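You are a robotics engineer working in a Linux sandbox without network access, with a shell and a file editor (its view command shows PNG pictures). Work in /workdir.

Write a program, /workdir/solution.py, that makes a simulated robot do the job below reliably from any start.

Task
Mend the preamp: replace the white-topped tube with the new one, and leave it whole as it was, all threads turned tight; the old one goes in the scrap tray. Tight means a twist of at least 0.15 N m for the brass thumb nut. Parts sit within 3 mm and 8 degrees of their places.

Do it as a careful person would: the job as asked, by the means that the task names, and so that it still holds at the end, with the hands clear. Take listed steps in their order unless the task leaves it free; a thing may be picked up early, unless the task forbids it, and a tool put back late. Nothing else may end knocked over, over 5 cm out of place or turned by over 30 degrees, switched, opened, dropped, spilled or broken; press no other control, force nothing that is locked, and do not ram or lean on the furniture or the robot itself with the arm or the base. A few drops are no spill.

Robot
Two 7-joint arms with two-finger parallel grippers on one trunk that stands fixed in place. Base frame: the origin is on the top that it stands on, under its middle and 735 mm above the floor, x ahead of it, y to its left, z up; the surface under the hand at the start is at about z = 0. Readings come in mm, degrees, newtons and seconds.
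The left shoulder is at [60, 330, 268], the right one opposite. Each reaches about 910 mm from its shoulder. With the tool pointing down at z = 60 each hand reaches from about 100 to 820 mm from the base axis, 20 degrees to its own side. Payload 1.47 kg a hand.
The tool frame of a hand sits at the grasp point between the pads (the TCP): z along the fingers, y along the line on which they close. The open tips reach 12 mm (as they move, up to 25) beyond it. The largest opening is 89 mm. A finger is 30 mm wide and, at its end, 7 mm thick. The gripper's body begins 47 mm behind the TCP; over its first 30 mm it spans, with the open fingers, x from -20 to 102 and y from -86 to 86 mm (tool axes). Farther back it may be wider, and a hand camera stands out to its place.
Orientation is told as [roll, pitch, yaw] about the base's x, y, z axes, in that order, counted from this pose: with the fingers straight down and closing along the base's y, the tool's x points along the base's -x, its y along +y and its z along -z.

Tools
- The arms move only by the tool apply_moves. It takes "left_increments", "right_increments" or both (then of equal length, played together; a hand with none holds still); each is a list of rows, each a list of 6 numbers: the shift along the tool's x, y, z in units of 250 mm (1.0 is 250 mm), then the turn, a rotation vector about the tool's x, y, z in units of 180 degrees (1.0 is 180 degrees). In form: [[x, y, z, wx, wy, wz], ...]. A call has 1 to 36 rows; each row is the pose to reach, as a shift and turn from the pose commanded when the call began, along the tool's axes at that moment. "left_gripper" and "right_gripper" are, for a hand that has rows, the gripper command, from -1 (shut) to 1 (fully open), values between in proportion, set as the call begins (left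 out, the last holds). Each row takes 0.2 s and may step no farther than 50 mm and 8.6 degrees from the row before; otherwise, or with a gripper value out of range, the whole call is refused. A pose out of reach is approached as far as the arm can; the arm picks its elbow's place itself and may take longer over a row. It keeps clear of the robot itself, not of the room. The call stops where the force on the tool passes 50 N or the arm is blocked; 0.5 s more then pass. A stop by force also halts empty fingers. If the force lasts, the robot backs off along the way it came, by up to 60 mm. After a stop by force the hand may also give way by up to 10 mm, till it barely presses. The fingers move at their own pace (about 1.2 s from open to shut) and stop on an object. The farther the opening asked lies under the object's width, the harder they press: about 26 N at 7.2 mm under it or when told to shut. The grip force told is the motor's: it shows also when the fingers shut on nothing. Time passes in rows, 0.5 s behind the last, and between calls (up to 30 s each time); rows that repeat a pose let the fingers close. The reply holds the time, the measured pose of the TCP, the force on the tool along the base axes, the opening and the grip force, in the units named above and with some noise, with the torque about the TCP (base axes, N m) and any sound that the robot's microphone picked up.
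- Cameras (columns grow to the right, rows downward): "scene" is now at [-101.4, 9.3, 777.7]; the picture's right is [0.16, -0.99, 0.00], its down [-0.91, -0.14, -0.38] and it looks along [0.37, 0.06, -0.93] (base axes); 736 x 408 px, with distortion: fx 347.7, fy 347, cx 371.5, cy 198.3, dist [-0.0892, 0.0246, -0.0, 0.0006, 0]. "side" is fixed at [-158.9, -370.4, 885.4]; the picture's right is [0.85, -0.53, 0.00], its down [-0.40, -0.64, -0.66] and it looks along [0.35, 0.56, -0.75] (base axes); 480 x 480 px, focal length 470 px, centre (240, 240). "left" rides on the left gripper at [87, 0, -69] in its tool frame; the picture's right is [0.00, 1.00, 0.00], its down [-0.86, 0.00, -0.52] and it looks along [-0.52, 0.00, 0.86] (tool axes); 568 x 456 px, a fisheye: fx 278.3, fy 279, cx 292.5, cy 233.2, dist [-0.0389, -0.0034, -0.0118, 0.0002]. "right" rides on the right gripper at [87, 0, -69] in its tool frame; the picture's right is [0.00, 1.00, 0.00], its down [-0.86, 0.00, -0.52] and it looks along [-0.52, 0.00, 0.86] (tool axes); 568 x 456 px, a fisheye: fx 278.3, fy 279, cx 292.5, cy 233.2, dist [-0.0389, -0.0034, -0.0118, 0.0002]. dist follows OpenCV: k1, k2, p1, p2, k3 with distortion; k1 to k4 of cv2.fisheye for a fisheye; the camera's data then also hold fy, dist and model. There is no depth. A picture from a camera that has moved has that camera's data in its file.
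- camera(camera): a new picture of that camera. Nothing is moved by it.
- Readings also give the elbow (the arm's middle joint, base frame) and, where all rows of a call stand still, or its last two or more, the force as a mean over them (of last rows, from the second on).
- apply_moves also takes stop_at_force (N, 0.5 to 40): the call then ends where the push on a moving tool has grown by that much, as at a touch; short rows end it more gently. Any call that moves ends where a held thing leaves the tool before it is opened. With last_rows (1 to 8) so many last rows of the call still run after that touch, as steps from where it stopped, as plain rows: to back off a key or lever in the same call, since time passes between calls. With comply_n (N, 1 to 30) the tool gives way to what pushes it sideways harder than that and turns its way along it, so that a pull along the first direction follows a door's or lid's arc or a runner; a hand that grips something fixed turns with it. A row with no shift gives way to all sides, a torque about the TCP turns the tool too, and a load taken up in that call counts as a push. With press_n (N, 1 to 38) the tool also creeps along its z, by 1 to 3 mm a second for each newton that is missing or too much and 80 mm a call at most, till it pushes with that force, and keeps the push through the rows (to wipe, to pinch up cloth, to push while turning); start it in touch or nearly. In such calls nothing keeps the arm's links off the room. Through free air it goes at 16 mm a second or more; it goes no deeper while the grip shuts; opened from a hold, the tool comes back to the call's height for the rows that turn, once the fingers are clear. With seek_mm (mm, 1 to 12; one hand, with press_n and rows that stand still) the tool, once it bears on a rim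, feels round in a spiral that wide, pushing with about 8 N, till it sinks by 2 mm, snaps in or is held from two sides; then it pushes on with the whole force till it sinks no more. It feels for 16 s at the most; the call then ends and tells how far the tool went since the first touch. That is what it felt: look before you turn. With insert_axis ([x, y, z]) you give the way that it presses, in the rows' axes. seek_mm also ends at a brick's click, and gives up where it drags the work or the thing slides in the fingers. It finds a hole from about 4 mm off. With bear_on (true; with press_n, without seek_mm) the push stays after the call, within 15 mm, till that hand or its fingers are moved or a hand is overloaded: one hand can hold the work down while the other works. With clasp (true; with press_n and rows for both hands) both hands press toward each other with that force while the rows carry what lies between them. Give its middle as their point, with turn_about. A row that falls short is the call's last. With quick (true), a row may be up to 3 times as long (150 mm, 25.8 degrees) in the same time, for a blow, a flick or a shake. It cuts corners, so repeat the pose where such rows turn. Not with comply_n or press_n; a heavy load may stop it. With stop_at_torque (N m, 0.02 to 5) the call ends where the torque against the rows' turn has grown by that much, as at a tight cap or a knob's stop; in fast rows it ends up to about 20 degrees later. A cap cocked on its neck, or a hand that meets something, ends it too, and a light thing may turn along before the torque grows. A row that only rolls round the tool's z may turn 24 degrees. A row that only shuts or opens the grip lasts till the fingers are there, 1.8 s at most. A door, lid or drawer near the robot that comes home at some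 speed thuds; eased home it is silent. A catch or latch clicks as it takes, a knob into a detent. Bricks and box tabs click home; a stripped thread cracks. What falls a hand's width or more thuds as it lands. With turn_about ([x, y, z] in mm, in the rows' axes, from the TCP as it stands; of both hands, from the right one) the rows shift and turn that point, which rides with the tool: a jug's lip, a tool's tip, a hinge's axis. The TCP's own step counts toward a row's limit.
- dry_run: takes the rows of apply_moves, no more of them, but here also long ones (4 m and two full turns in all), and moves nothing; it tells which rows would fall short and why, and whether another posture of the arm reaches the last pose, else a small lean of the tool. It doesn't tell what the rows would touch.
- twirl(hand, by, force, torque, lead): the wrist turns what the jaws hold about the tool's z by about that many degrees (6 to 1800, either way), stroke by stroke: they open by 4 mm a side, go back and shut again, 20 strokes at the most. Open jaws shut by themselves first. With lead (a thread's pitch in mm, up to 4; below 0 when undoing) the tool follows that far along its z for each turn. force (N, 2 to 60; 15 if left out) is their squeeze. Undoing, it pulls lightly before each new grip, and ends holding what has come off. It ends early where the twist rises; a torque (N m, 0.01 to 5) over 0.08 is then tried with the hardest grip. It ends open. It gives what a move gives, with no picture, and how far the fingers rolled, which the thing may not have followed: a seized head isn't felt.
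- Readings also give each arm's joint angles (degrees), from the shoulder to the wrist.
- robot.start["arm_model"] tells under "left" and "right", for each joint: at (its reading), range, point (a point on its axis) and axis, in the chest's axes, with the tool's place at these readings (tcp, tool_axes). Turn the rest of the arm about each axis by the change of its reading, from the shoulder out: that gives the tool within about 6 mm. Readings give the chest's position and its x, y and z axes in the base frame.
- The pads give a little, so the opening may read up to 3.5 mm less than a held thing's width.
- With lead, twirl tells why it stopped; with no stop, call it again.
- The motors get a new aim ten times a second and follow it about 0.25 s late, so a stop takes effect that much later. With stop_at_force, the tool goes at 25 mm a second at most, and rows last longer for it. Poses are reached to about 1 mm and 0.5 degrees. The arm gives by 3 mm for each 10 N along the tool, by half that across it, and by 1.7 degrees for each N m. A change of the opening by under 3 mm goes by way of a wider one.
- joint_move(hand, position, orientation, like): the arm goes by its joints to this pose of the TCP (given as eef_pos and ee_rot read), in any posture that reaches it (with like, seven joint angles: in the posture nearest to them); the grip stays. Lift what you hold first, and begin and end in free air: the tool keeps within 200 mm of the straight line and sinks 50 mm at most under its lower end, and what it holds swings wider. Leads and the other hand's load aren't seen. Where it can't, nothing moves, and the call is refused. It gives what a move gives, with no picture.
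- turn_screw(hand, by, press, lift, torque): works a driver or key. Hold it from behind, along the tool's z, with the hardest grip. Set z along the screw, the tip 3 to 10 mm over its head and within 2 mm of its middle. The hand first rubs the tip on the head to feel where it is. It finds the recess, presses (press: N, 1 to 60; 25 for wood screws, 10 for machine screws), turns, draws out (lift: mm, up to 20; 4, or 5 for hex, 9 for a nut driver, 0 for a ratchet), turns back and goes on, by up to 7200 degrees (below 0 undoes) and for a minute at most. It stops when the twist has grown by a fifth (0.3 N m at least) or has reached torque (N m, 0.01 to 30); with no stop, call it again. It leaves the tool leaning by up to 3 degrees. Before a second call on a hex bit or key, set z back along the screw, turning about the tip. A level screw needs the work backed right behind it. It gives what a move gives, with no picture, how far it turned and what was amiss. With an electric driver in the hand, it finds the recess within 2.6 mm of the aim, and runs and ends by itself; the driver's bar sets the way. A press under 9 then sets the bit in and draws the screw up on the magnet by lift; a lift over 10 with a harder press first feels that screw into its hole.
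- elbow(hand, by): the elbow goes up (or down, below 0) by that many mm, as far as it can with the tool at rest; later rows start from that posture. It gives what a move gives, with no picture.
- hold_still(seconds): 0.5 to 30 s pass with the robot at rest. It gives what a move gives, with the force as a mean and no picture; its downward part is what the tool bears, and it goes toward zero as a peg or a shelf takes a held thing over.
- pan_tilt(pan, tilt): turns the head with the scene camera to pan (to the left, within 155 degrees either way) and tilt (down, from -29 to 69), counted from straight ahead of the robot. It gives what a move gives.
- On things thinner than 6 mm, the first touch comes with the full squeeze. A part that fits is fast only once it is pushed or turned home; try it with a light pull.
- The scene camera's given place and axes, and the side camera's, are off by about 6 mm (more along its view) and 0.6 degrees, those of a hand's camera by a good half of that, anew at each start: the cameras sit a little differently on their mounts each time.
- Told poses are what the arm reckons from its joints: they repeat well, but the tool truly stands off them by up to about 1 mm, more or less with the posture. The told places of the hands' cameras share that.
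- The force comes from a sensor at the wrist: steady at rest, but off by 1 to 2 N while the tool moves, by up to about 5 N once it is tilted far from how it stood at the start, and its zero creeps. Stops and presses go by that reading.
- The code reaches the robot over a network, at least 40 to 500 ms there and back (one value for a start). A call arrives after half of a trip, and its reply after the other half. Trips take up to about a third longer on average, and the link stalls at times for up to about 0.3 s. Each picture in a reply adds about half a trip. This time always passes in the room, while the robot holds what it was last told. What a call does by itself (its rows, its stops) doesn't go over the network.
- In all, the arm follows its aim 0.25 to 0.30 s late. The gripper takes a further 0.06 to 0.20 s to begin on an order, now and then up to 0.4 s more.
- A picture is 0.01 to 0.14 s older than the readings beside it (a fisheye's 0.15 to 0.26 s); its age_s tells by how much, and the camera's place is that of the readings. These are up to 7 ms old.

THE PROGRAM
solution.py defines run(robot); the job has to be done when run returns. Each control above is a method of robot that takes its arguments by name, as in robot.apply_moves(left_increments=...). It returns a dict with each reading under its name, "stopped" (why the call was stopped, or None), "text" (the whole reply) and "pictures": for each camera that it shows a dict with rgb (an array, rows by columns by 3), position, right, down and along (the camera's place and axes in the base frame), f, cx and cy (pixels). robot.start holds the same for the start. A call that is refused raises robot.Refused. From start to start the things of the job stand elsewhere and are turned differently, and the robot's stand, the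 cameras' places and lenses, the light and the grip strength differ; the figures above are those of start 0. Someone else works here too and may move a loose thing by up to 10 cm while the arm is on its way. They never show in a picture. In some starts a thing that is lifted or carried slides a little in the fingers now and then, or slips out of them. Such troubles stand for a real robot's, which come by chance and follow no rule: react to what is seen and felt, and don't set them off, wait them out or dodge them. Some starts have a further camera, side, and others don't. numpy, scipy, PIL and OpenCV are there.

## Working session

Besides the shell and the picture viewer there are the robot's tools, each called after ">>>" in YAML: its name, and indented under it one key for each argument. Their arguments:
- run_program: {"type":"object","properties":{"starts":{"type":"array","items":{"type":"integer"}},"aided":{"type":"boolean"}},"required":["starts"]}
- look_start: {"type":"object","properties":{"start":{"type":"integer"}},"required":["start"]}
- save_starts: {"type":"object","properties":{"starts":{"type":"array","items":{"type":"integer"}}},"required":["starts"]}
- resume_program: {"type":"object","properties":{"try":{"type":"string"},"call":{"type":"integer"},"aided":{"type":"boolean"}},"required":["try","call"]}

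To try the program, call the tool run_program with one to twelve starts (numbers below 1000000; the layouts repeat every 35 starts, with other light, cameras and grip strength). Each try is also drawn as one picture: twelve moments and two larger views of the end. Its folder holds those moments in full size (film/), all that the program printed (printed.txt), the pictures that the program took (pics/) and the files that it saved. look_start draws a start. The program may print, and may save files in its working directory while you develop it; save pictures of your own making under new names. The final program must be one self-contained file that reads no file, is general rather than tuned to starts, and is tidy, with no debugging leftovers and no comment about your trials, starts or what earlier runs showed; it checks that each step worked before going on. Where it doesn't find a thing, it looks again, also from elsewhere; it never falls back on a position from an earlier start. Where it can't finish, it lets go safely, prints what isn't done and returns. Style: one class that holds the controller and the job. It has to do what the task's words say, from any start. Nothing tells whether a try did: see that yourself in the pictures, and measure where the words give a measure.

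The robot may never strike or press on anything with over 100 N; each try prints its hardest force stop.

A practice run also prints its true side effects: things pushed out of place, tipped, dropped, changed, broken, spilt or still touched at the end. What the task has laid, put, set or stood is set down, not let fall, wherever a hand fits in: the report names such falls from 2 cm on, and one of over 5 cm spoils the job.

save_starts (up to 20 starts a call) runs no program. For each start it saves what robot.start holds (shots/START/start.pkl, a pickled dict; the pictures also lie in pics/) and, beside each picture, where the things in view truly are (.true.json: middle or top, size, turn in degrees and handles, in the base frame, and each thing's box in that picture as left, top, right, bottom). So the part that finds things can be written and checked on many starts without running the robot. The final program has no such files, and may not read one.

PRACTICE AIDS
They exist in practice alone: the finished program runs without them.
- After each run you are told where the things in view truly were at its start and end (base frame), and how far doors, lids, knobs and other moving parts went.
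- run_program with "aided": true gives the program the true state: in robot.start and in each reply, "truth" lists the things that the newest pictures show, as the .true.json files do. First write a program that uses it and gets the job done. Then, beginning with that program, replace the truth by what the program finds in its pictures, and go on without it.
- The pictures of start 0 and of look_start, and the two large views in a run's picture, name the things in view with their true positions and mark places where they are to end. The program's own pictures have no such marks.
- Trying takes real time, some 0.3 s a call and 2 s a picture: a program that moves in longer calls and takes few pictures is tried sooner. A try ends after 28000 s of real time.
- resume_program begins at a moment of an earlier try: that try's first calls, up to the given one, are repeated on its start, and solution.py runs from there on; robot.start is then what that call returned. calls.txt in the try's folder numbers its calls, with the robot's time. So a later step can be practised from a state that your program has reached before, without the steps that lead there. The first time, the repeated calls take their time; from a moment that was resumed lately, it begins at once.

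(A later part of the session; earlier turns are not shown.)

```bash
cd /workdir; cat src/b_see.py | head -420
```

```text
# ---------------------------------------------------------------------------------- pictures

def make_view(picture):
    """A picture as three tones (log light, log red over green, log green over blue)."""
    rgb = picture["rgb"].astype(np.float32)
    soft = np.log(cv2.GaussianBlur(rgb, (0, 0), 1.0) + 6)
    light = np.log(cv2.GaussianBlur(rgb, (0, 0), 0.6).mean(2) + 6)
    eye = np.array(picture["position"], float)
    axes = np.array([picture["right"], picture["down"], picture["along"]], float)
    return Record(tones=np.dstack([light, soft[..., 0] - soft[..., 1], soft[..., 1] - soft[..., 2]]),
                  eye=eye, axes=axes, told=(eye, axes), fisheye=picture.get("model") == "fisheye",
                  focal=np.array([picture["f"], picture.get("fy", picture["f"])], np.float32),
                  middle=np.array([picture["cx"], picture["cy"]], np.float32),
                  dist=[float(k) for k in picture.get("dist", [0] * 5)])


def remount(view, mount):
    """Corrects a hand camera's told place by its shift and turn on the mount."""
    view.eye = view.told[0] + view.tool @ mount[:3]
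    view.axes = view.told[1] @ turned(view.tool @ mount[3:], 1).T


def blank_hand(view, hand):
    """Blanks what a hand's camera shows of that hand, and the lens's dark border."""
    blank = np.ones(view.tones.shape[:2], np.uint8)
    cv2.circle(blank, view.middle.astype(int).tolist(), int(view.focal[0] * 1.01), 0, -1)
    fingers, body, _ = hand_shape(hand.opening)
    for part in fingers + body:
        pixels = project(view, hand.position + part @ hand.tool.T)
        cv2.fillConvexPoly(blank, cv2.convexHull(pixels.astype(np.int32)), 1)
    view.tones[cv2.dilate(blank, np.ones((9, 9), np.uint8)) > 0] = np.nan


def project(view, points):
    x, y, z = np.moveaxis(((points - view.eye) @ view.axes.T).astype(np.float32), -1, 0)
    k = view.dist
    if view.fisheye:
        r = np.hypot(x, y) + 1e-6
        angle = np.minimum(np.arctan2(r, z), 1.3)
        q = angle * angle
        scale = angle * (1 + q * (k[0] + q * (k[1] + q * (k[2] + q * k[3])))) / r
    else:
        z = np.maximum(z, 1)
        q = (x * x + y * y) / (z * z)
        scale = (1 + q * (k[0] + q * (k[1] + q * k[4]))) / z
    return np.stack([x * scale, y * scale], -1) * view.focal + view.middle


def sample(view, points):
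    """The tones that the view shows at points; NaN where it doesn't show them."""
    pixels = project(view, points).astype(np.float32)
    flat = pixels.reshape(-1, 2)
    padded = np.pad(flat, ((0, -len(flat) % 512), (0, 0))).reshape(-1, 512, 2)
    tones = cv2.remap(view.tones, padded, None, cv2.INTER_LINEAR, borderValue=(np.nan,) * 3)
    return tones.reshape(-1, 3)[:len(flat)].reshape(pixels.shape[:-1] + (3,))


def lightness(tones):
    return tones[..., 0]


def darkness(tones):
    return -tones[..., 0]


def greyness(tones):
    return -tones[..., 2]


def redness(tones):
    return np.clip((tones[..., 1] - tones[..., 2] - 0.3) / 0.6, 0, 1)


def brassiness(tones):
    """Yellow, or the glare that a nut's face throws back."""
    yellow, glare = (tones[..., 2] - tones[..., 1] - 0.3) / 0.35, (tones[..., 0] - 5.2) / 0.15
    return np.clip(np.maximum(yellow, glare), 0, 1)


def tint(tones):
    """Reddish above zero and greenish below; wood and grey come out alike."""
    return tones[..., 1] - 0.55 * tones[..., 2]


def brownness(view, tones):
    brown = np.clip((tint(tones) - view.cast) / 0.1, -0.5, 1)
    return brown * (tones[..., 1] < 0.6) * (tones[..., 0] < view.level)


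def mean_seen(values, prior):
    """The mean over the last axis of what was seen, drawn toward zero where that is little."""
    return np.nansum(values, -1) / (np.isfinite(values).sum(-1) + prior)


def outline_score(views, places, shape, z, look, gap, solids=(), wall=0):
    """How much more of a look there is just inside a rectangle than outside it, at each place.

    The edges that face the camera count only if a wall's height is given, and then at its foot.
    """
    own, outward = rim(shape, z, max(4 * gap, 6))
    tops = placed(places, own)
    normals, steps = placed(places, own + outward) - tops, []
    for view in views:
        facing = ((view.eye - tops) * normals).sum(-1) > 8
        points = tops - facing[..., None] * UP * wall
        step = look(sample(view, points - gap * normals)) - look(sample(view, points + gap * normals))
        unseen = hidden(solids, view.eye, points) | facing & (wall == 0)
        steps.append(np.where(unseen, np.nan, np.tanh(step / 0.3)))
    return mean_seen(np.concatenate(steps, -1), len(own) / 4)


def cage_score(views, places, gap, top):
    return outline_score(views, places, CAGE, top, darkness, gap, wall=CAGE_HEIGHT)


def hole_score(views, places, top):
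    """How well the stud holes show, bright or dark, in the even top of a cage at each place."""
    holes = placed(places, [[0, STUD_V, top], [0, -STUD_V, top]])[..., None, :]
    ring, terms = heading(np.arange(0, 360, 30.0)), []
    for view in views:
        inner, around = (lightness(sample(view, holes + ring * r)) for r in (2, 4.4))
        level = around.mean(-1, keepdims=True)
        terms.append(np.tanh(np.abs(inner - level) / 0.25) - np.tanh(np.abs(around - level) / 0.25))
    return mean_seen(np.stack(terms, -1).reshape(len(holes), -1), 3)


def preamp_score(views, places, gap, caged, solids):
    body = outline_score(views, places, BODY, CHASSIS, lightness, gap, solids)
    if caged:
        return (body + 2 * cage_score(views, places, gap, CAGE_TOP)) / 3
    return (2 * body + outline_score(views, places, TRANSFORMER, 76, darkness, gap)) / 3


def fit_place(score, place, span):
    """The place within a span of a given one that scores best, and its score."""
    step = 3 if span[0] < 50 else 5
    tries = place + grid(*[np.arange(-(s // step) * step, s + 1, step) for s in span]).reshape(-1, 3)
    values = np.concatenate([score(tries[i:i + 2000], step) for i in range(0, len(tries), 2000)])
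    return climb(lambda places: score(places, 1), tries[values.argmax()], np.array([0.8, 0.8, 0.7]) * step)


def face_score(views, tops, gap, solids=()):
    """How well a nut's top face shows round each of these points."""
    ring, tops = heading(np.arange(0, 360, 15.0)), tops[:, None]
    terms = []
    for view in views:
        blur = max(gap, np.linalg.norm(view.eye - tops[0]) / 180)
        hub, face, edge, beyond = (sample(view, tops + ring * r)
                                   for r in (2.9, 5.5, NUT_RADIUS - blur, NUT_RADIUS + blur))
        step = 0.7 * (brassiness(edge) - brassiness(beyond)) + lightness(edge - beyond)
        term = (np.tanh(step) + 0.5 * np.tanh(2 * lightness(face - hub))
                + 0.5 * (brassiness(face) + brassiness(edge) - 1.5)) / 1.5
        terms.append(np.where(hidden(solids, view.eye, tops), np.nan, term))
    return mean_seen(np.concatenate(terms, -1), 4)


def fit_nut(views, top, span, solids=()):
    """The middle of a nut's top within a span of a given point, and its score."""
    top, _ = climb(lambda tops: face_score(views, tops, 3, solids), top, span, 1, 6)
    return climb(lambda tops: face_score(views, tops, 0.8, solids), top, np.minimum(span, 2.5), 6)


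def nut_score(views, centres, axes, gap, solids=()):
    """How well the outline, the near face and the hole of a nut show in each of these poses."""
    ring, centre, axis = circle(axes, 15), centres[:, None], axes[:, None]
    top, under = (centre + 11.5 * ring + axis * (NUT_HEIGHT / 2 - drop) for drop in (0, NUT_HEIGHT - BOSS))
    terms = []
    for view in views:
        sight = unit(view.eye - centre)
        facing = (sight * axis).sum(-1, keepdims=True)
        outward = unit(np.cross(np.cross(axis, ring), sight) * np.sign(facing))
        edge = np.where((outward * axis).sum(-1, keepdims=True) > 0, top, under)
        inner, outer, body = (brassiness(sample(view, points)) for points in
                              (edge - gap * outward, edge + gap * outward, (edge + centre) / 2))
        rim_, mouth = np.where(facing > 0, top, under), centre + axis * np.sign(facing) * NUT_HEIGHT / 2
        deep, face, beyond = (lightness(sample(view, rim_ + k * gap * outward)) for k in (-1.8, -0.6, 0.8))
        hole = lightness(sample(view, mouth + 5 * ring) - sample(view, mouth + 1.2 * ring))
        end = np.tanh(3 * np.abs(face - beyond)) - np.tanh(3 * np.abs(face - deep)) + 0.6 * np.tanh(2 * hole)
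        term = (inner - outer + 0.5 * (body - 1) + end * (2 * np.abs(facing[..., 0])).clip(0, 1)) / 2
        terms.append(np.where(hidden(solids, view.eye, edge), np.nan, term))
    return mean_seen(np.concatenate(terms, -1), 6)


def tube_evidence(view, centres, axes, gap, solids):
    """Sums and weights for each of a tube's features, for many poses of it."""
    sight = unit(view.eye - centres)
    end_on = (sight * axes).sum(-1)
    side_on = np.sqrt((1 - end_on ** 2).clip(1e-4))
    sight, axis, centre = sight[:, None], axes[:, None], centres[:, None]
    side = unit(np.cross(axis, sight))
    front = np.cross(side, axis)

    def at(along, radius=0.0, angle=0.0):
        along, angle = np.asarray(along)[..., None], np.radians(angle)[..., None]
        outward = side * np.sin(angle) + front * np.cos(angle)
        return centre + axis * (along - TUBE_LENGTH / 2) + radius * outward

    def edge(points, normals, signed=False):
        across = unit(normals) * gap
        along = np.cross(across, sight)
        d, e = (sample(view, points + way) - sample(view, points - way) for way in (across, along))
        size = [np.sqrt((x * x * np.float32([1, 2, 2])).sum(-1)) for x in (d, e)]
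        return np.tanh((lightness(d) if signed else size[0]) / 0.25) - 0.7 * np.tanh(size[1] / 0.25)

    def ripple(points):
        return np.tanh(np.abs(np.diff(lightness(sample(view, points)))) / 0.3)

    flanks, fan, crown = np.repeat([90, -90], 4), np.arange(-75, 76, 25), np.arange(-150, 151, 30)
    outward = np.sign(flanks)[:, None] * side
    bend, round_ = np.radians(fan)[:, None], np.radians(crown)[:, None]
    rising = np.cross(sight, side * np.cos(bend) - front * np.sin(bend))
    ball = np.cross(sight, side) * np.cos(round_) + side * np.sin(round_)
    dome = edge(at(DOME) + GLASS_RADIUS * ball, ball)
    wall = at(np.repeat([16, 24], 3), BASE_RADIUS, np.tile([-40, 0, 40], 2))
    gaudy = np.abs(sample(view, at([30, 40, 50, 60]))[..., 1] - view.cast - 0.1)
    free = ~hidden(solids, view.eye, at([18, 42, 62])).T
    features = [
        (edge(at(np.tile([33, 40, 47, 54], 2), GLASS_RADIUS, flanks), outward), side_on * free[1]),
        (edge(at(np.tile([13, 18, 23, 28], 2), BASE_RADIUS, flanks), outward), side_on * free[0]),
        (np.where((np.abs(crown) < 100) | (end_on[:, None] > 0.6), dome, np.nan), free[2]),
        (edge(at(BASE, 14.2, fan), rising, True), (2 * side_on).clip(0, 1) * free[0]),
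        (edge(at(PINS, BASE_RADIUS, fan), -rising, True), side_on * free[0]),
        (brownness(view, sample(view, wall)), side_on ** 2 * free[0]),
        (ripple(at(62) + 8 * ball), free[2]),
        (ripple(at(5, 10, np.arange(-60, 61, 20))), ((0.6 - end_on) / 0.4).clip(0, 1) * free[0]),
        (-np.clip((gaudy - 0.3) / 0.2, 0, 1), free[1])]
    nearness = (300 / np.linalg.norm(view.eye - centres, axis=-1)).clip(0, 1.5)
    return np.array([[np.nan_to_num(values).mean(-1) * weight * nearness for values, weight in features],
                     [np.isfinite(values).mean(-1) * weight * nearness for values, weight in features]])


def tube_score(views, centres, axes, gap, solids=()):
    """How well a tube shows in each of these poses."""
    total, weight = sum(tube_evidence(view, centres, axes, gap, solids) for view in views)
    return np.array([1, 1, 1, 1, 0.5, 1, 0.5, 0.5, 2]) @ (total / (weight + 0.6)) / 6.5


def fit_tube(views, tube, span, solids=()):
    """The centre of a tube of known axis within a span of the given one, and its score."""
    def score(gap):
        return lambda centres: tube_score(views, centres, np.tile(tube.axis, (len(centres), 1)), gap, solids)

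    centre, _ = climb(score(2), tube.centre, span, 1, 3)
    return climb(score(1), centre, np.minimum(span, 1.5), 4)


def whiteness(views, tube):
    """How bright and even a tube's dome is: high for a white top and low for a mirror one."""
    values = []
    for view in views:
        dome = tube.centre + tube.axis * (DOME + 3 - TUBE_LENGTH / 2)
        spots = grid(*[np.linspace(-6, 6, 7)] * 2).reshape(-1, 2) @ view.axes[:2]
        light = lightness(sample(view, dome + spots))
        values.append(light.mean() - view.level - 2 * light.std())
    return mean_seen(np.array(values), 1e-6)


def mark_bearing(views, tube, solids=()):
    """The way that the red mark on a standing tube's base faces, or None if it doesn't show."""
    angles = np.arange(0, 360, 1.5)
    outward = heading(angles) @ aligning(UP, tube.axis).T
    along = np.array([15, 18, 21, 24])[:, None, None] - TUBE_LENGTH / 2
    wall = tube.centre + tube.axis * along + BASE_RADIUS * outward
    votes = []
    for view in views:
        facing = outward @ unit(np.cross(np.cross(tube.axis, view.eye - tube.centre), tube.axis))
        red = np.nan_to_num(tint(sample(view, wall)) - view.cast) * ~hidden(solids, view.eye, wall)
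        red = red.mean(0) * (facing > 0.25)
        if red.max() > 0.25:
            near = np.abs(wrapped(angles - angles[red.argmax()])) < 25
            share = (red - red.max() / 2).clip(0) * near * facing
            votes.append(unit(share @ heading(angles)) * red.max() * facing[red.argmax()] ** 2)
    return bearing(np.sum(votes, 0)) if votes else None


def caged_preamp(views):
    """The place that looks most like two brass nuts on a dark cage, and how much it does."""
    plane = grid(np.arange(60, 560, 2), np.arange(-300, 600, 2), [CAGE_TOP + NUT_HEIGHT])[:, :, 0]
    radius = np.linalg.norm(grid(np.arange(-22, 23, 2), np.arange(-22, 23, 2)), axis=-1)
    core, ring = (m / m.sum() for m in (radius <= 10, (radius > 16) & (radius <= 22)))
    total = 0
    for view in views:
        tones = sample(view, plane)
        brass = np.nan_to_num(brassiness(tones))
        dark = np.nan_to_num(np.clip((view.level - 0.1 - lightness(tones)) / 0.3, 0, 1))
        spot = cv2.filter2D(brass, -1, core - ring) * cv2.filter2D(dark, -1, ring)
        total = total + np.sqrt(cv2.dilate(spot.clip(0), np.ones((7, 7), np.uint8)))
    total = cv2.GaussianBlur(total, (0, 0), 2)
    pairs = []
    for turn in range(-90, 90, 2):
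        dx, dy, _ = heading(turn + 90.0) * STUD_V / 2
        both = np.minimum(*[cv2.warpAffine(total, np.array([[1, 0, s * dy], [0, 1, s * dx]]),
                                           total.shape[::-1]) for s in (1, -1)])
        pairs.append((np.r_[plane.reshape(-1, 3)[both.argmax(), :2], turn], both.max()))
    return max(pairs, key=lambda pair: pair[1])


def patch(around, reach, spacing, z=0):
    """A square of points round a spot, as far as it lies over the table."""
    low, high = np.maximum(around[:2] - reach, (50, -450)), np.minimum(around[:2] + reach, (520, 750))
    return grid(*[np.arange(a, max(b, a + 1), spacing) for a, b in zip(low, high)], [z])[:, :, 0]


def free_of(solids, points, room):
    return np.min([distance(solid, points) for solid in solids], 0) > room


def spot_tray(views, around, reach):
    plane = patch(around, reach + 60, 3, TRAY_RIM / 2)
    red = mean_seen(np.stack([redness(sample(view, plane)) for view in views], -1), 0.01)
    red = cv2.morphologyEx(np.uint8(red > 0.45), cv2.MORPH_CLOSE, np.ones((5, 5), np.uint8))
    red = cv2.morphologyEx(red, cv2.MORPH_OPEN, np.ones((5, 5), np.uint8))
    count, labels = cv2.connectedComponents(red)
    fits = []
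    for label in range(1, count):
        points = plane[labels == label][:, :2].astype(np.float32)
        middle, size, turn = cv2.minAreaRect(points)
        if 400 < len(points) < 2500:
            fits += [fit_place(lambda places, gap: outline_score(views, places, TRAY, TRAY_RIM, redness, gap + 1),
                               np.r_[middle, turn + quarter], (18, 18, 12)) for quarter in (0, 90)]
    place, score = max(fits, key=lambda fit: fit[1], default=(None, 0))
    if score > 0.3:
        return Record(centre=np.r_[place[:2], TRAY_RIM], score=score, solid=block(place, *TRAY, (0, TRAY_RIM), 10))
    return None


def spot_cage(views, around, reach, turn, floor):
    fits = []
    for ground in (0, MAT):
        top, span = ground + CAGE_HEIGHT, (min(reach, 150),) * 2 + (min(reach / 4, 45),)
        outline = partial(cage_score, views, top=top)
        place, _ = fit_place(outline, np.r_[around[:2], turn], span)
        place, score = climb(lambda places: outline(places, 1.5) + hole_score(views, places, top),
                             place, (6, 12, 2), 4, 6)
        if floor(np.r_[place[:2], 0]) == ground and score > 0.65:
            fits.append(Record(centre=np.r_[place[:2], top], place=place, score=score,
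                               solid=block(place, *CAGE, (ground, top))))
    return max(fits, key=lambda fit: fit.score, default=None)


def spot_nut(views, around, reach, floor, solids):
    """A nut that lies either way up, on its side or leaning."""
    def resting(poses):
        """Centres and axes for rows of x, y, azimuth, tilt and height over the floor."""
        axes = leaning(poses[:, 2], poses[:, 3])
        height = NUT_HEIGHT / 2 * np.abs(axes[:, 2]) + 11.8 * np.hypot(axes[:, 0], axes[:, 1])
        return np.c_[poses[:, :2], floor(poses[:, :3] * [1, 1, 0]) + height + poses[:, 4].clip(0, 7)], axes

    def score(poses, gap):
        centres, axes = resting(poses)
        return nut_score(views, centres, axes, gap, solids) * free_of(solids, centres, 4)

    def refined(start):
        flat = start[3] % 180 == 0
        span = [3, 3, 0, 0, 3 * (start[3] == 0)] if flat else [3, 3, 20, 20, 0]
        best, value = climb(partial(score, gap=1.5), start, span)
        if not flat and abs(best[3] - 90) > 75:
            return refined(np.r_[best[:2], 0, 180 * (best[3] > 90), 0])
        return best, value + 0.03 * flat

    plane = patch(around, reach, 2.5)
    plane[..., 2] = floor(plane) + 9
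    brass = mean_seen(np.stack([brassiness(sample(view, plane)) for view in views], -1), 0.5)
    fits = []
    for seed in peaks((cv2.blur(brass, (7, 7)) - 0.2) * free_of(solids, plane, 6), 5):
        x, y = plane.reshape(-1, 3)[seed, :2, None] + np.arange(-6, 7, 3)
        half = np.arange(0, 180, 30)
        for kind in (([0], [0], [0, 5]), ([0], [180], [0]), (half, [90], [0]), (half + 180, [90], [0]),
                     (2 * half, [30], [0]), (2 * half, [150], [0])):
            poses = grid(x, y, *kind).reshape(-1, 5)
            values = score(poses, 2.5)
            if values.max() > 0.15:
                fits.append(refined(poses[values.argmax()]))
    best, value = max(fits, key=lambda fit: fit[1], default=(None, 0))
    if value < 0.35:
        return None
    (centre,), (axis,) = resting(best[None])
    heights = nut_shape(centre, axis)[:, 2]
    return Record(centre=centre, axis=axis, tilt=best[3], score=value,
                  solid=post(centre, 13, (heights.min(), heights.max())))


def spot_tube(views, around, reach, floor, solids):
    """A tube that stands, leans or lies."""
    def resting(poses):
        """Centres and axes for rows of x, y, azimuth and tilt."""
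        axes = leaning(poses[:, 2], poses[:, 3].clip(0, 130))
        centres, level = poses[:, :3] * [1, 1, 0], np.hypot(axes[:, 0], axes[:, 1])
        heights = [floor(centres + along * axes) - along * axes[:, 2] + radius * level
                   for along, radius in ((-TUBE_LENGTH / 2, 5), (BASE - TUBE_LENGTH / 2, BASE_RADIUS))]
        dome = (DOME - TUBE_LENGTH / 2) * axes
        heights.append(floor(centres + dome) - dome[:, 2] + GLASS_RADIUS)
        return centres + UP * np.max(heights, 0)[:, None], axes

    def score(poses, gap):
        centres, axes = resting(poses)
        return tube_score(views, centres, axes, gap, solids) * free_of(solids, centres, 6)

    def refined(start):
        span = np.array([4, 4, 10, 12]) * [1, 1, start[3] > 0, start[3] > 0]
        best, _ = climb(partial(score, gap=2.2), start, span, 2)
        best, value = climb(partial(score, gap=1.2), best, span * 0.4, 4)
        return refined(best * [1, 1, 0, 0]) if start[3] > 0 and best[3] < 22 else (best, value)

    plane = patch(around, reach, 4)
    spots = plane.reshape(-1, 3)
    standing = np.c_[spots, np.zeros(len(spots))]
    values = np.concatenate([score(standing[i:i + 4000], 2.5) for i in range(0, len(spots), 4000)])
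    seeds = [standing[i] for i in peaks(values.reshape(plane.shape[:2]), 3)]
    bases = plane + UP * (floor(plane) + 18)[..., None]
    brown = [np.where(hidden(solids, view.eye, bases), np.nan, brownness(view, sample(view, bases)))
             for view in views]
    brown = mean_seen(np.stack(brown, -1), 1)
    brown = cv2.GaussianBlur(brown, (0, 0), 1.5) - cv2.blur(brown.clip(0), (17, 17))
    brown *= free_of(solids, bases, 0)
    tilted = grid(*[np.arange(-8, 9, 4)] * 2, np.arange(0, 360, 15), [35, 55, 73, 91]).reshape(-1, 4)
    along = np.c_[leaning(tilted[:, 2], tilted[:, 3])[:, :2], np.zeros((len(tilted), 2))]
    tries = ([standing[i] + tilted + 17 * along for i in peaks(brown, 12)]
             + [seed + tilted - 15 * along for seed in seeds])
    tries = [(poses, score(poses, 3)) for poses in tries]
```

```bash
cd /workdir; tail -n +420 src/b_see.py; cat src/a_robot.py | tail -n 5 >/dev/null; sed -n 1,400p src/c_job.py
```

```text
    tries = [(poses, score(poses, 3)) for poses in tries]
    seeds += [poses[values.argmax()] for poses, values in sorted(tries, key=lambda t: -t[1].max())[:3]]
    best, value = max(map(refined, seeds), key=lambda fit: fit[1], default=(None, 0))
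    if value < 0.22:
        return None
    (centre,), (axis,) = resting(best[None])
    if abs(best[3] - FLAT_TILT) < 6 and np.ptp(floor(centre + np.outer([-26, 23], axis))) == 0:
        best[3] = FLAT_TILT
        (centre,), (axis,) = resting(best[None])
    tube = Record(centre=centre, axis=axis, tilt=best[3], score=value)
    tube.solid = tube_solid(tube)
    return tube
# ---------------------------------------------------------------------------------- the job

class PreampRepair:
    """Drives one arm at a time, keeps track of where things are, and does the job.

    A step that finds something amiss raises RuntimeError. It is then begun again, from a new look.
    """

    def __init__(self, robot):
        self.robot, self.readings = robot, dict(robot.start)
        self.models = {hand: Record(chest=np.array(robot.start["chest position"], float),
                                    **{key: np.array(value, float) for key, value in told.items()})
                       for hand, told in robot.start["arm_model"].items()}
        self.mounts = {hand: np.zeros(6) for hand in HANDS}
        self.hand = self.aim = self.held = None
        self.preamp = self.board = self.socket = None
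        # What is on the preamp, with its v; which tube is the old one is settled on sight.
        self.fitted = {"cage": 0, "left nut": STUD_V, "right nut": -STUD_V,
                       "old tube": -SOCKET_V, "other tube": SOCKET_V}
        self.loose = {}  # the solids of things that lie about
        self.last_seen = {}
        self.first_looks = [self.view(*item) for item in robot.start["pictures"].items()]

    def run(self):
        steps = [("find the preamp and the tray", self.survey),
                 ("stand the new tube ready", self.ready_tube),
                 ("take off the left nut", partial(self.remove_nut, "left nut")),
                 ("take off the right nut", partial(self.remove_nut, "right nut")),
                 ("take off the cage", self.remove_cage),
                 ("put the old tube in the tray", self.scrap_tube),
                 ("fit the new tube", self.fit_tube),
                 ("put the cage back", self.fit_cage),
                 ("tighten the right nut", partial(self.fit_nut, "right nut", -STUD_V)),
                 ("tighten the left nut", partial(self.fit_nut, "left nut", STUD_V)),
                 ("try the right nut again", partial(self.try_nut, "right nut", -STUD_V)),
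                 ("move the hands clear", self.withdraw)]
        for done, (words, step) in enumerate(steps):
            if not any(self.attempt(words, step) or self.recover() for _ in range(5)):
                self.attempt("move the hands clear", self.withdraw)
                print("Not done:", "; ".join(words for words, _ in steps[done:-1] or steps[-1:]))
                return
        print("The preamp is mended.")

    def attempt(self, words, step):
        try:
            step()
        except (RuntimeError, self.robot.Refused) as trouble:
            print(f"Trying to {words}: {trouble}")
            return False
        return True

    def recover(self):
        """Leaves the hand empty and in free air."""
        for _ in range(3):
            if self.held:
                self.attempt(f"set the {self.held.name} down", self.set_aside)
            if self.hand and not self.held:
                self.attempt("let go", self.release)
            if not self.hand or self.attempt("draw back", self.withdraw) and not self.held:
                return

    # ------------------------------------------------------------------------------ moving

    def call(self, control, **arguments):
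        reply = getattr(self.robot, control)(**arguments)
        self.readings.update(reply)
        return reply

    def reading(self, name, hand=None):
        return np.array(self.readings[f"{hand or self.hand}_{name}"], float)

    def measured(self, hand=None):
        turn = Rotation.from_euler("xyz", self.reading("ee_rot", hand), degrees=True).as_matrix()
        return pose(self.reading("eef_pos", hand), turn @ downward(0),
                    float(self.reading("grip_width", hand)))

    def increments(self, rows):
        return {f"{self.hand}_increments": (np.array(rows) / ROW_UNITS).tolist()}

    def rows_to(self, path):
        """Rows of mm and degrees through these poses; the turn may grow beyond half a circle."""
        rows = [np.zeros(6)]
        for goal in path:
            turn = turn_between(self.aim.tool, goal.tool)
            turn = min(turn, turn - 360 * unit(turn), key=lambda way: np.linalg.norm(way - rows[-1][3:]))
            rows.append(np.r_[(goal.position - self.aim.position) @ self.aim.tool, turn])
        return rows[1:]

    def play(self, rows, **options):
        """Plays rows of mm and degrees, and tells whether something stopped them."""
        reply = self.call("apply_moves", **self.increments(rows), **options)
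        if reply["stopped"] or "press_n" in options:
            self.aim = self.measured()
        else:
            self.aim = pose(self.aim.position + self.aim.tool @ rows[-1][:3],
                            self.aim.tool @ turned(rows[-1][3:], 1))
        if self.held and self.reading("grip_width") < self.held.width - 5:
            name, self.held = self.held.name, None
            self.last_seen[name] = np.r_[self.aim.position[:2], self.floor(self.aim.position) + 15]
            self.grip(15)
            raise RuntimeError(f"the {name} slipped out")
        return bool(reply["stopped"])

    def follow(self, *path, pace=45, **options):
        """Goes through poses in straight steps, and tells whether something stopped the hand."""
        steps = []
        for a, b in zip((self.aim,) + path, path):
            count = int(max(np.linalg.norm(b.position - a.position) / pace,
                            np.linalg.norm(turn_between(a.tool, b.tool)) / 7.5)) + 1
            steps += [between(a, b, (i + 1) / count) for i in range(count)]
        return any(self.play(self.rows_to(steps[i:i + 22]), **options) for i in range(0, len(steps), 22))

    def move(self, *path, **options):
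        """A move through free air, which has to arrive."""
        for way in (path, path[-1:]):
            if self.follow(*way, way[-1], **options):
                raise RuntimeError(f"the hand was stopped ({self.readings['stopped']})")
            now = self.measured()
            if (np.linalg.norm(now.position - self.aim.position) < 3
                    and np.linalg.norm(turn_between(now.tool, self.aim.tool)) < 2):
                self.aim = between(self.aim, now, 0.5)
                return
            self.aim = now
        raise RuntimeError("the arm fell short")

    def grip(self, opening):
        self.play(np.zeros((1, 6)), **{f"{self.hand}_gripper": 2 * opening / WIDE_OPEN - 1})

    def shut_on(self, name, width):
        self.grip(0)
        if abs(self.reading("grip_width") - width) > 3.5:
            raise RuntimeError(f"the fingers missed the {name}")

    def twist(self, angle, lead=0, pace=23, **options):
        """Rolls the hand, clockwise from above, and sinks it by lead for each full turn."""
        shares = np.linspace(0, 1, int(abs(angle) / pace) + 2)[1:, None]
        return self.play(shares * [0, 0, lead * angle / 360, 0, 0, angle], **options)

    def swing_to(self, hand, angles):
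        goal = arm_at(self.models[hand], angles)
        turn = Rotation.from_matrix(goal.tool @ downward(0)).as_euler("xyz", degrees=True)
        self.call("joint_move", hand=hand, position=goal.position.tolist(), orientation=turn.tolist(),
                  like=list(angles))
        if np.linalg.norm(self.measured(hand).position - goal.position) > 30:
            raise RuntimeError(f"the {hand} arm didn't get out of the way")

    def use(self, hand):
        """Makes this hand the working one, with the other one parked."""
        if hand != self.hand:
            if self.hand:
                self.withdraw()
            self.hand, other = None, HANDS[1 - HANDS.index(hand)]
            self.swing_to(other, PARKED[other])
            self.swing_to(hand, READY[hand])
            self.hand, self.aim = hand, self.measured(hand)

    def withdraw(self):
        """Takes the working arm back to its ready posture, high over the things."""
        if not self.go_over([arm_at(self.models[self.hand], READY[self.hand])], 0):
            self.follow(raised(self.aim, max(330 - self.aim.position[2], 0)))
        self.swing_to(self.hand, READY[self.hand])
        self.aim = self.measured()

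    def solids(self, *without, back=140):
        """What stands on the table, as boxes with rounded corners."""
        preamp, board = self.preamp, self.board
        things = {name: post(self.on_preamp(v, 0), 3, (CHASSIS, STUD_TOP))
                  for name, v in (("left stud", STUD_V), ("right stud", -STUD_V))} | self.loose
        # Leaflet and shirts may begin right behind the mat, but not where a part is seen to lie.
        back = max([back] + [(self.last_seen[name] - np.r_[board[:2], 0]) @ heading(board[2]) + 45
                            for name in self.last_seen if name != "tray"])
        for name, v in self.fitted.items():
            point = self.on_preamp(v, 0)
            things[name] = (block(preamp, *CAGE, (CHASSIS, CAGE_TOP)) if name == "cage" else
                            post(point, 13, (CAGE_TOP, CAGE_TOP + NUT_HEIGHT)) if "nut" in name else
                            post(point, 15, (CHASSIS, CHASSIS + TUBE_LENGTH)))
        return ([solid for name, solid in things.items() if name not in without]
                + [block(preamp, *BODY, (MAT, CHASSIS)), block(preamp, *TRANSFORMER, (CHASSIS, 76)),
                   block(preamp, *CAPACITORS, (CHASSIS, 76), 12), block(preamp, *KNOBS, (MAT, 34))]
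                + [post(self.on_preamp(v, 0), 4, (CHASSIS, CAGE_TOP - 2)) for v in (STUD_V, -STUD_V)]
                + [post(ring, 20, (MAT, 24)) for ring in placed(board, RING_STANDS)]
                + [block(board, (back + 40 * k, 500), (-550, 550) if k < 2 else (-330, 260), (0, 55 + 55 * k))
                   for k in range(5)]
                + [post(model.point[0], 63, (0, 330)) for model in self.models.values()]
                + [block((0, 0, 0), (-55, 75), (-45, 45), (0, 130), 30), post((-25, 0), 40, (0, 700))])

    def on_preamp(self, v, z):
        return placed(self.preamp, [[0, v, z]])[0]

    def workable(self, goals, without=(), height=HOVER, load=None, hand=None):
        """Those poses that the hand can sink to from a height, the cheapest and roomiest first."""
        solids, model = self.solids(*without), self.models[hand or self.hand]
        mat = block(self.board, *BOARD, (0, MAT))
        queue = sorted((goal.cost, k, False, goal) for k, goal in enumerate(goals))
        while queue:
            cost, k, has_room, goal = heappop(queue)
            if has_room:
                arms = (posture(model, raised(goal, lift)) for lift in {0, height})
                if all(arm.fits and arm_room(arm, solids) > 0 for arm in arms):
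                    yield pose(goal.position, goal.tool, goal.opening, cost)
                continue
            room = 12 if hand_room(goal, [mat]) > 0 else 0
            for lift in sorted({0, height / 2, height}):
                if room > 0:
                    room = min(room, hand_room(raised(goal, lift), solids, load))
            if room > 0:
                heappush(queue, (cost + 12 - room, k, True, goal))

    def route(self, goal):
        """A clear way to a pose, over the things if need be; None if there is none."""
        model, solids, load = self.models[self.hand], self.solids(), self.held and self.held.points
        opening = max(float(self.reading("grip_width")), 0 if self.held else goal.opening)

        def room(at):
            return min(hand_room(pose(at.position, at.tool, opening), solids, load), arm_room(at, solids))

        for height in (0, 140, 180, 220, 260, 300):
            ends = [raised(end, max(height - end.position[2], 0)) for end in (self.aim, goal)]
            a, b = (posture(model, end) for end in ends)
            count = int(max(np.abs(b.angles - a.angles).max() / 7,
                            np.linalg.norm(b.position - a.position) / 35))
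            path = [arm_at(model, angles) for angles in np.linspace(a.angles, b.angles, count + 2)]
            need = min(15, min(room(a), room(b)) - 1) if height < 300 else 2
            if b.fits and need > 0 and min(map(room, path)) > need:
                return path[:height > 0] + path[1:-1] + ends[1:] + [goal][:height > 0]
        return None

    def go_over(self, goals, height=HOVER):
        """Takes the hand to a height over the first of these poses that it can get to, if any."""
        if abs(self.reading("joint angles")[2]) > 45:
            self.call("elbow", hand=self.hand, by=200)
        for goal in islice(goals, 10):
            path = self.route(raised(goal, height))
            if path:
                sketch = path[:-2:len(path) // 30 + 1] + path[-2:] + [goal]
                verdict = self.robot.dry_run(**self.increments(self.rows_to(sketch)))["text"]
                if "fall short" not in verdict:
                    if not self.held and abs(self.reading("grip_width") - goal.opening) > 3:
                        self.grip(goal.opening)
                    self.move(*path)
                    return goal
        return None

    def approach(self, goals, height=HOVER):
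        if goal := self.go_over(goals, height):
            return goal
        raise RuntimeError("there is no clear way for the arm")

    def touch_down(self, goal, beyond=12):
        """Lowers the hand till it meets something, and tells how far over the goal that is."""
        if not self.follow(raised(goal, 7), pace=5, stop_at_force=5):
            self.follow(raised(goal, -beyond), pace=2, stop_at_force=4)
        return self.measured().position[2] - goal.position[2]

    def feel_into(self, goal, force, rim):
        """Lowers what the hand holds onto its seat, and tells how far it stays over it.

        Where it comes to stand on a rim, higher than that, the hand feels for the way in.
        """
        if rim < self.touch_down(goal, 3) < 30:
            self.play(np.zeros((10, 6)), press_n=force, seek_mm=4)
        else:
            self.follow(raised(goal, -4), pace=1, stop_at_force=force)
        return self.measured().position[2] - goal.position[2]

    def comes_loose(self, force):
        """Tries what the fingers hold with a light pull."""
        start = self.aim
        if not self.follow(raised(start, 6), pace=1, stop_at_force=force):
            return True
        self.follow(start)
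        return False

    def sink_to(self, goal):
        self.follow(goal, pace=5, stop_at_force=8)
        if self.measured().position[2] > goal.position[2] + 3:
            raise RuntimeError("the open fingers met something")

    def lift(self, load):
        """Lifts the thing that the fingers have shut on."""
        self.held, load.width, start = load, float(self.reading("grip_width")), self.aim
        self.loose.pop(load.name, None)
        self.fitted.pop(load.name, None)
        self.move(raised(start, 16), pace=4)
        self.move(raised(start, HOVER), pace=20)

    def release(self):
        opening = float(self.reading("grip_width"))
        if self.held or self.reading("grasp_force") > 5 and opening > 5:
            self.held = None
            self.grip(min(max(opening, 15) + 12, WIDE_OPEN))
        self.move(raised(self.aim, np.clip(260 - self.aim.position[2], 0, HOVER)), pace=20)

    # ------------------------------------------------------------------------------ seeing

    def view(self, camera, picture):
        view = make_view(picture)
        if camera in HANDS:
            hand = self.measured(camera)
            view.tool = hand.tool
            remount(view, self.mounts[camera])
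            blank_hand(view, hand)
        coarse = view.tones[::4, ::4]
        view.cast, view.level = np.nanmedian(tint(coarse)), np.nanpercentile(lightness(coarse), 60)
        return view

    def look(self, camera=None):
        camera = camera or self.hand
        if camera in HANDS:
            self.play(np.zeros((1, 6)))  # A picture is a little older than the readings.
        return self.view(camera, self.robot.camera(camera=camera)["pictures"][camera])

    def inspect(self, point, apart=90, stances=CLOSE_UP, without=()):
        """Pictures of a point from several sides, at least so many degrees apart."""
        solids, goals = self.solids(*without), []
        for cost, (back, height) in enumerate(stances):
            for side in range(0, 360, 15):
                goal = pose(point + heading(side) * back + UP * height, downward(side - 180), cost=4 * cost)
                if (np.linalg.norm((goal.position - self.models[self.hand].point[0])[:2]) > 200
                        and not hidden(solids, goal.position + goal.tool @ HAND_CAMERA, point)):
                    goals.append(goal)
        for gap in (apart, apart / 2):
            left, chosen = goals, []
            while goal := next(self.workable(left, height=0), None):
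                chosen.append(goal)
                left = [other for other in left if np.linalg.norm(turn_between(goal.tool, other.tool)) > gap - 1]
            if len(chosen) > 1:
                break
        chosen.sort(key=lambda goal: posture(self.models[self.hand], goal).angles[6],
                    reverse=bool(self.reading("joint angles")[6] > 0))
        return [self.look() for goal in chosen if self.go_over([goal], 0)]

    def overview(self, apart=90):
        if views := self.inspect(self.on_preamp(0, STUD_TOP + 3), apart, FROM_ABOVE):
            return views
        raise RuntimeError("there is no place to look from")

    def calibrate(self, views):
        """Finds the preamp's place and the camera's seat on the hand that fit all views of the nuts."""
        tops, sightings = [[0, v, CAGE_TOP + NUT_HEIGHT] for v in (-STUD_V, STUD_V)], []
        for view in views:
            for k, guess in enumerate(placed(self.preamp, tops)):
                top, score = fit_nut([view], guess, (15, 15, 0))
                if score > 0.35:
                    sightings.append((view, k, project(view, top)))
        if min(sum(k == nut for _, k, _ in sightings) for nut in (0, 1)) < 2:
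            self.first_looks += views
            raise RuntimeError("the nuts don't show")

        def misfit(x):
            for view in views:
                remount(view, x[:6])
            nuts = placed(x[6:], tops)
            return np.concatenate([(project(view, nuts[k]) - pixel) / 0.7 for view, k, pixel in sightings]
                                  + [x[:3] / 3, x[3:6] / 0.3])

        def slopes(x):
            return np.stack([(misfit(x + step) - misfit(x - step)) / 0.1 for step in np.eye(9) * 0.05], 1)

        best = least_squares(misfit, np.r_[self.mounts[self.hand], self.preamp], slopes, loss="soft_l1").x
        if np.median(np.abs(misfit(best))) > 2:
            raise RuntimeError("the views of the nuts don't agree")
        self.mounts[self.hand], self.preamp = best[:6], best[6:]

    def check_preamp(self, views):
        """Follows the preamp, should it have been pushed."""
        solids = [solid for solid in self.solids() if solid.top > CHASSIS + 1]
        caged = "cage" in self.fitted

        def score(places, gap):
            return preamp_score(views, places, gap, caged, solids)

        place, value = fit_place(score, self.preamp, (8, 8, 3))
        if value < 0.25:
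            place, value = fit_place(score, self.preamp, (110, 110, 30))
        if value < 0.25:
            raise RuntimeError("the preamp doesn't show")
        self.preamp = place

    def floor(self, points):
        """The height of what a loose thing would rest on at these points."""
        floors = [block(self.board, *BOARD, (0, MAT)), block(self.preamp, *BODY, (0, CHASSIS))]
        if "cage" in self.fitted:
            floors.append(block(self.preamp, *CAGE, (0, CAGE_TOP)))
        heights = [solid.top * (beside(solid, points) < 0) for solid in floors]
        for name, solid in self.loose.items():
            if name in ("cage", "tray"):
                heights.append((solid.top if name == "cage" else TRAY_FLOOR) * (beside(solid, points) < 0))
        return np.max(heights, 0)

    def spot(self, name, views, around, reach):
        """The named loose thing, if the views show it within reach of a point; else None."""
        self.loose.pop(name, None)
        solids = self.solids(name, "tray", "left stud", "right stud", back=190)
        if not views:
            found = None
        elif name == "tray":
            found = spot_tray(views, around, reach)
        elif name == "cage":
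            found = spot_cage(views, around, reach, self.preamp[2], self.floor)
```

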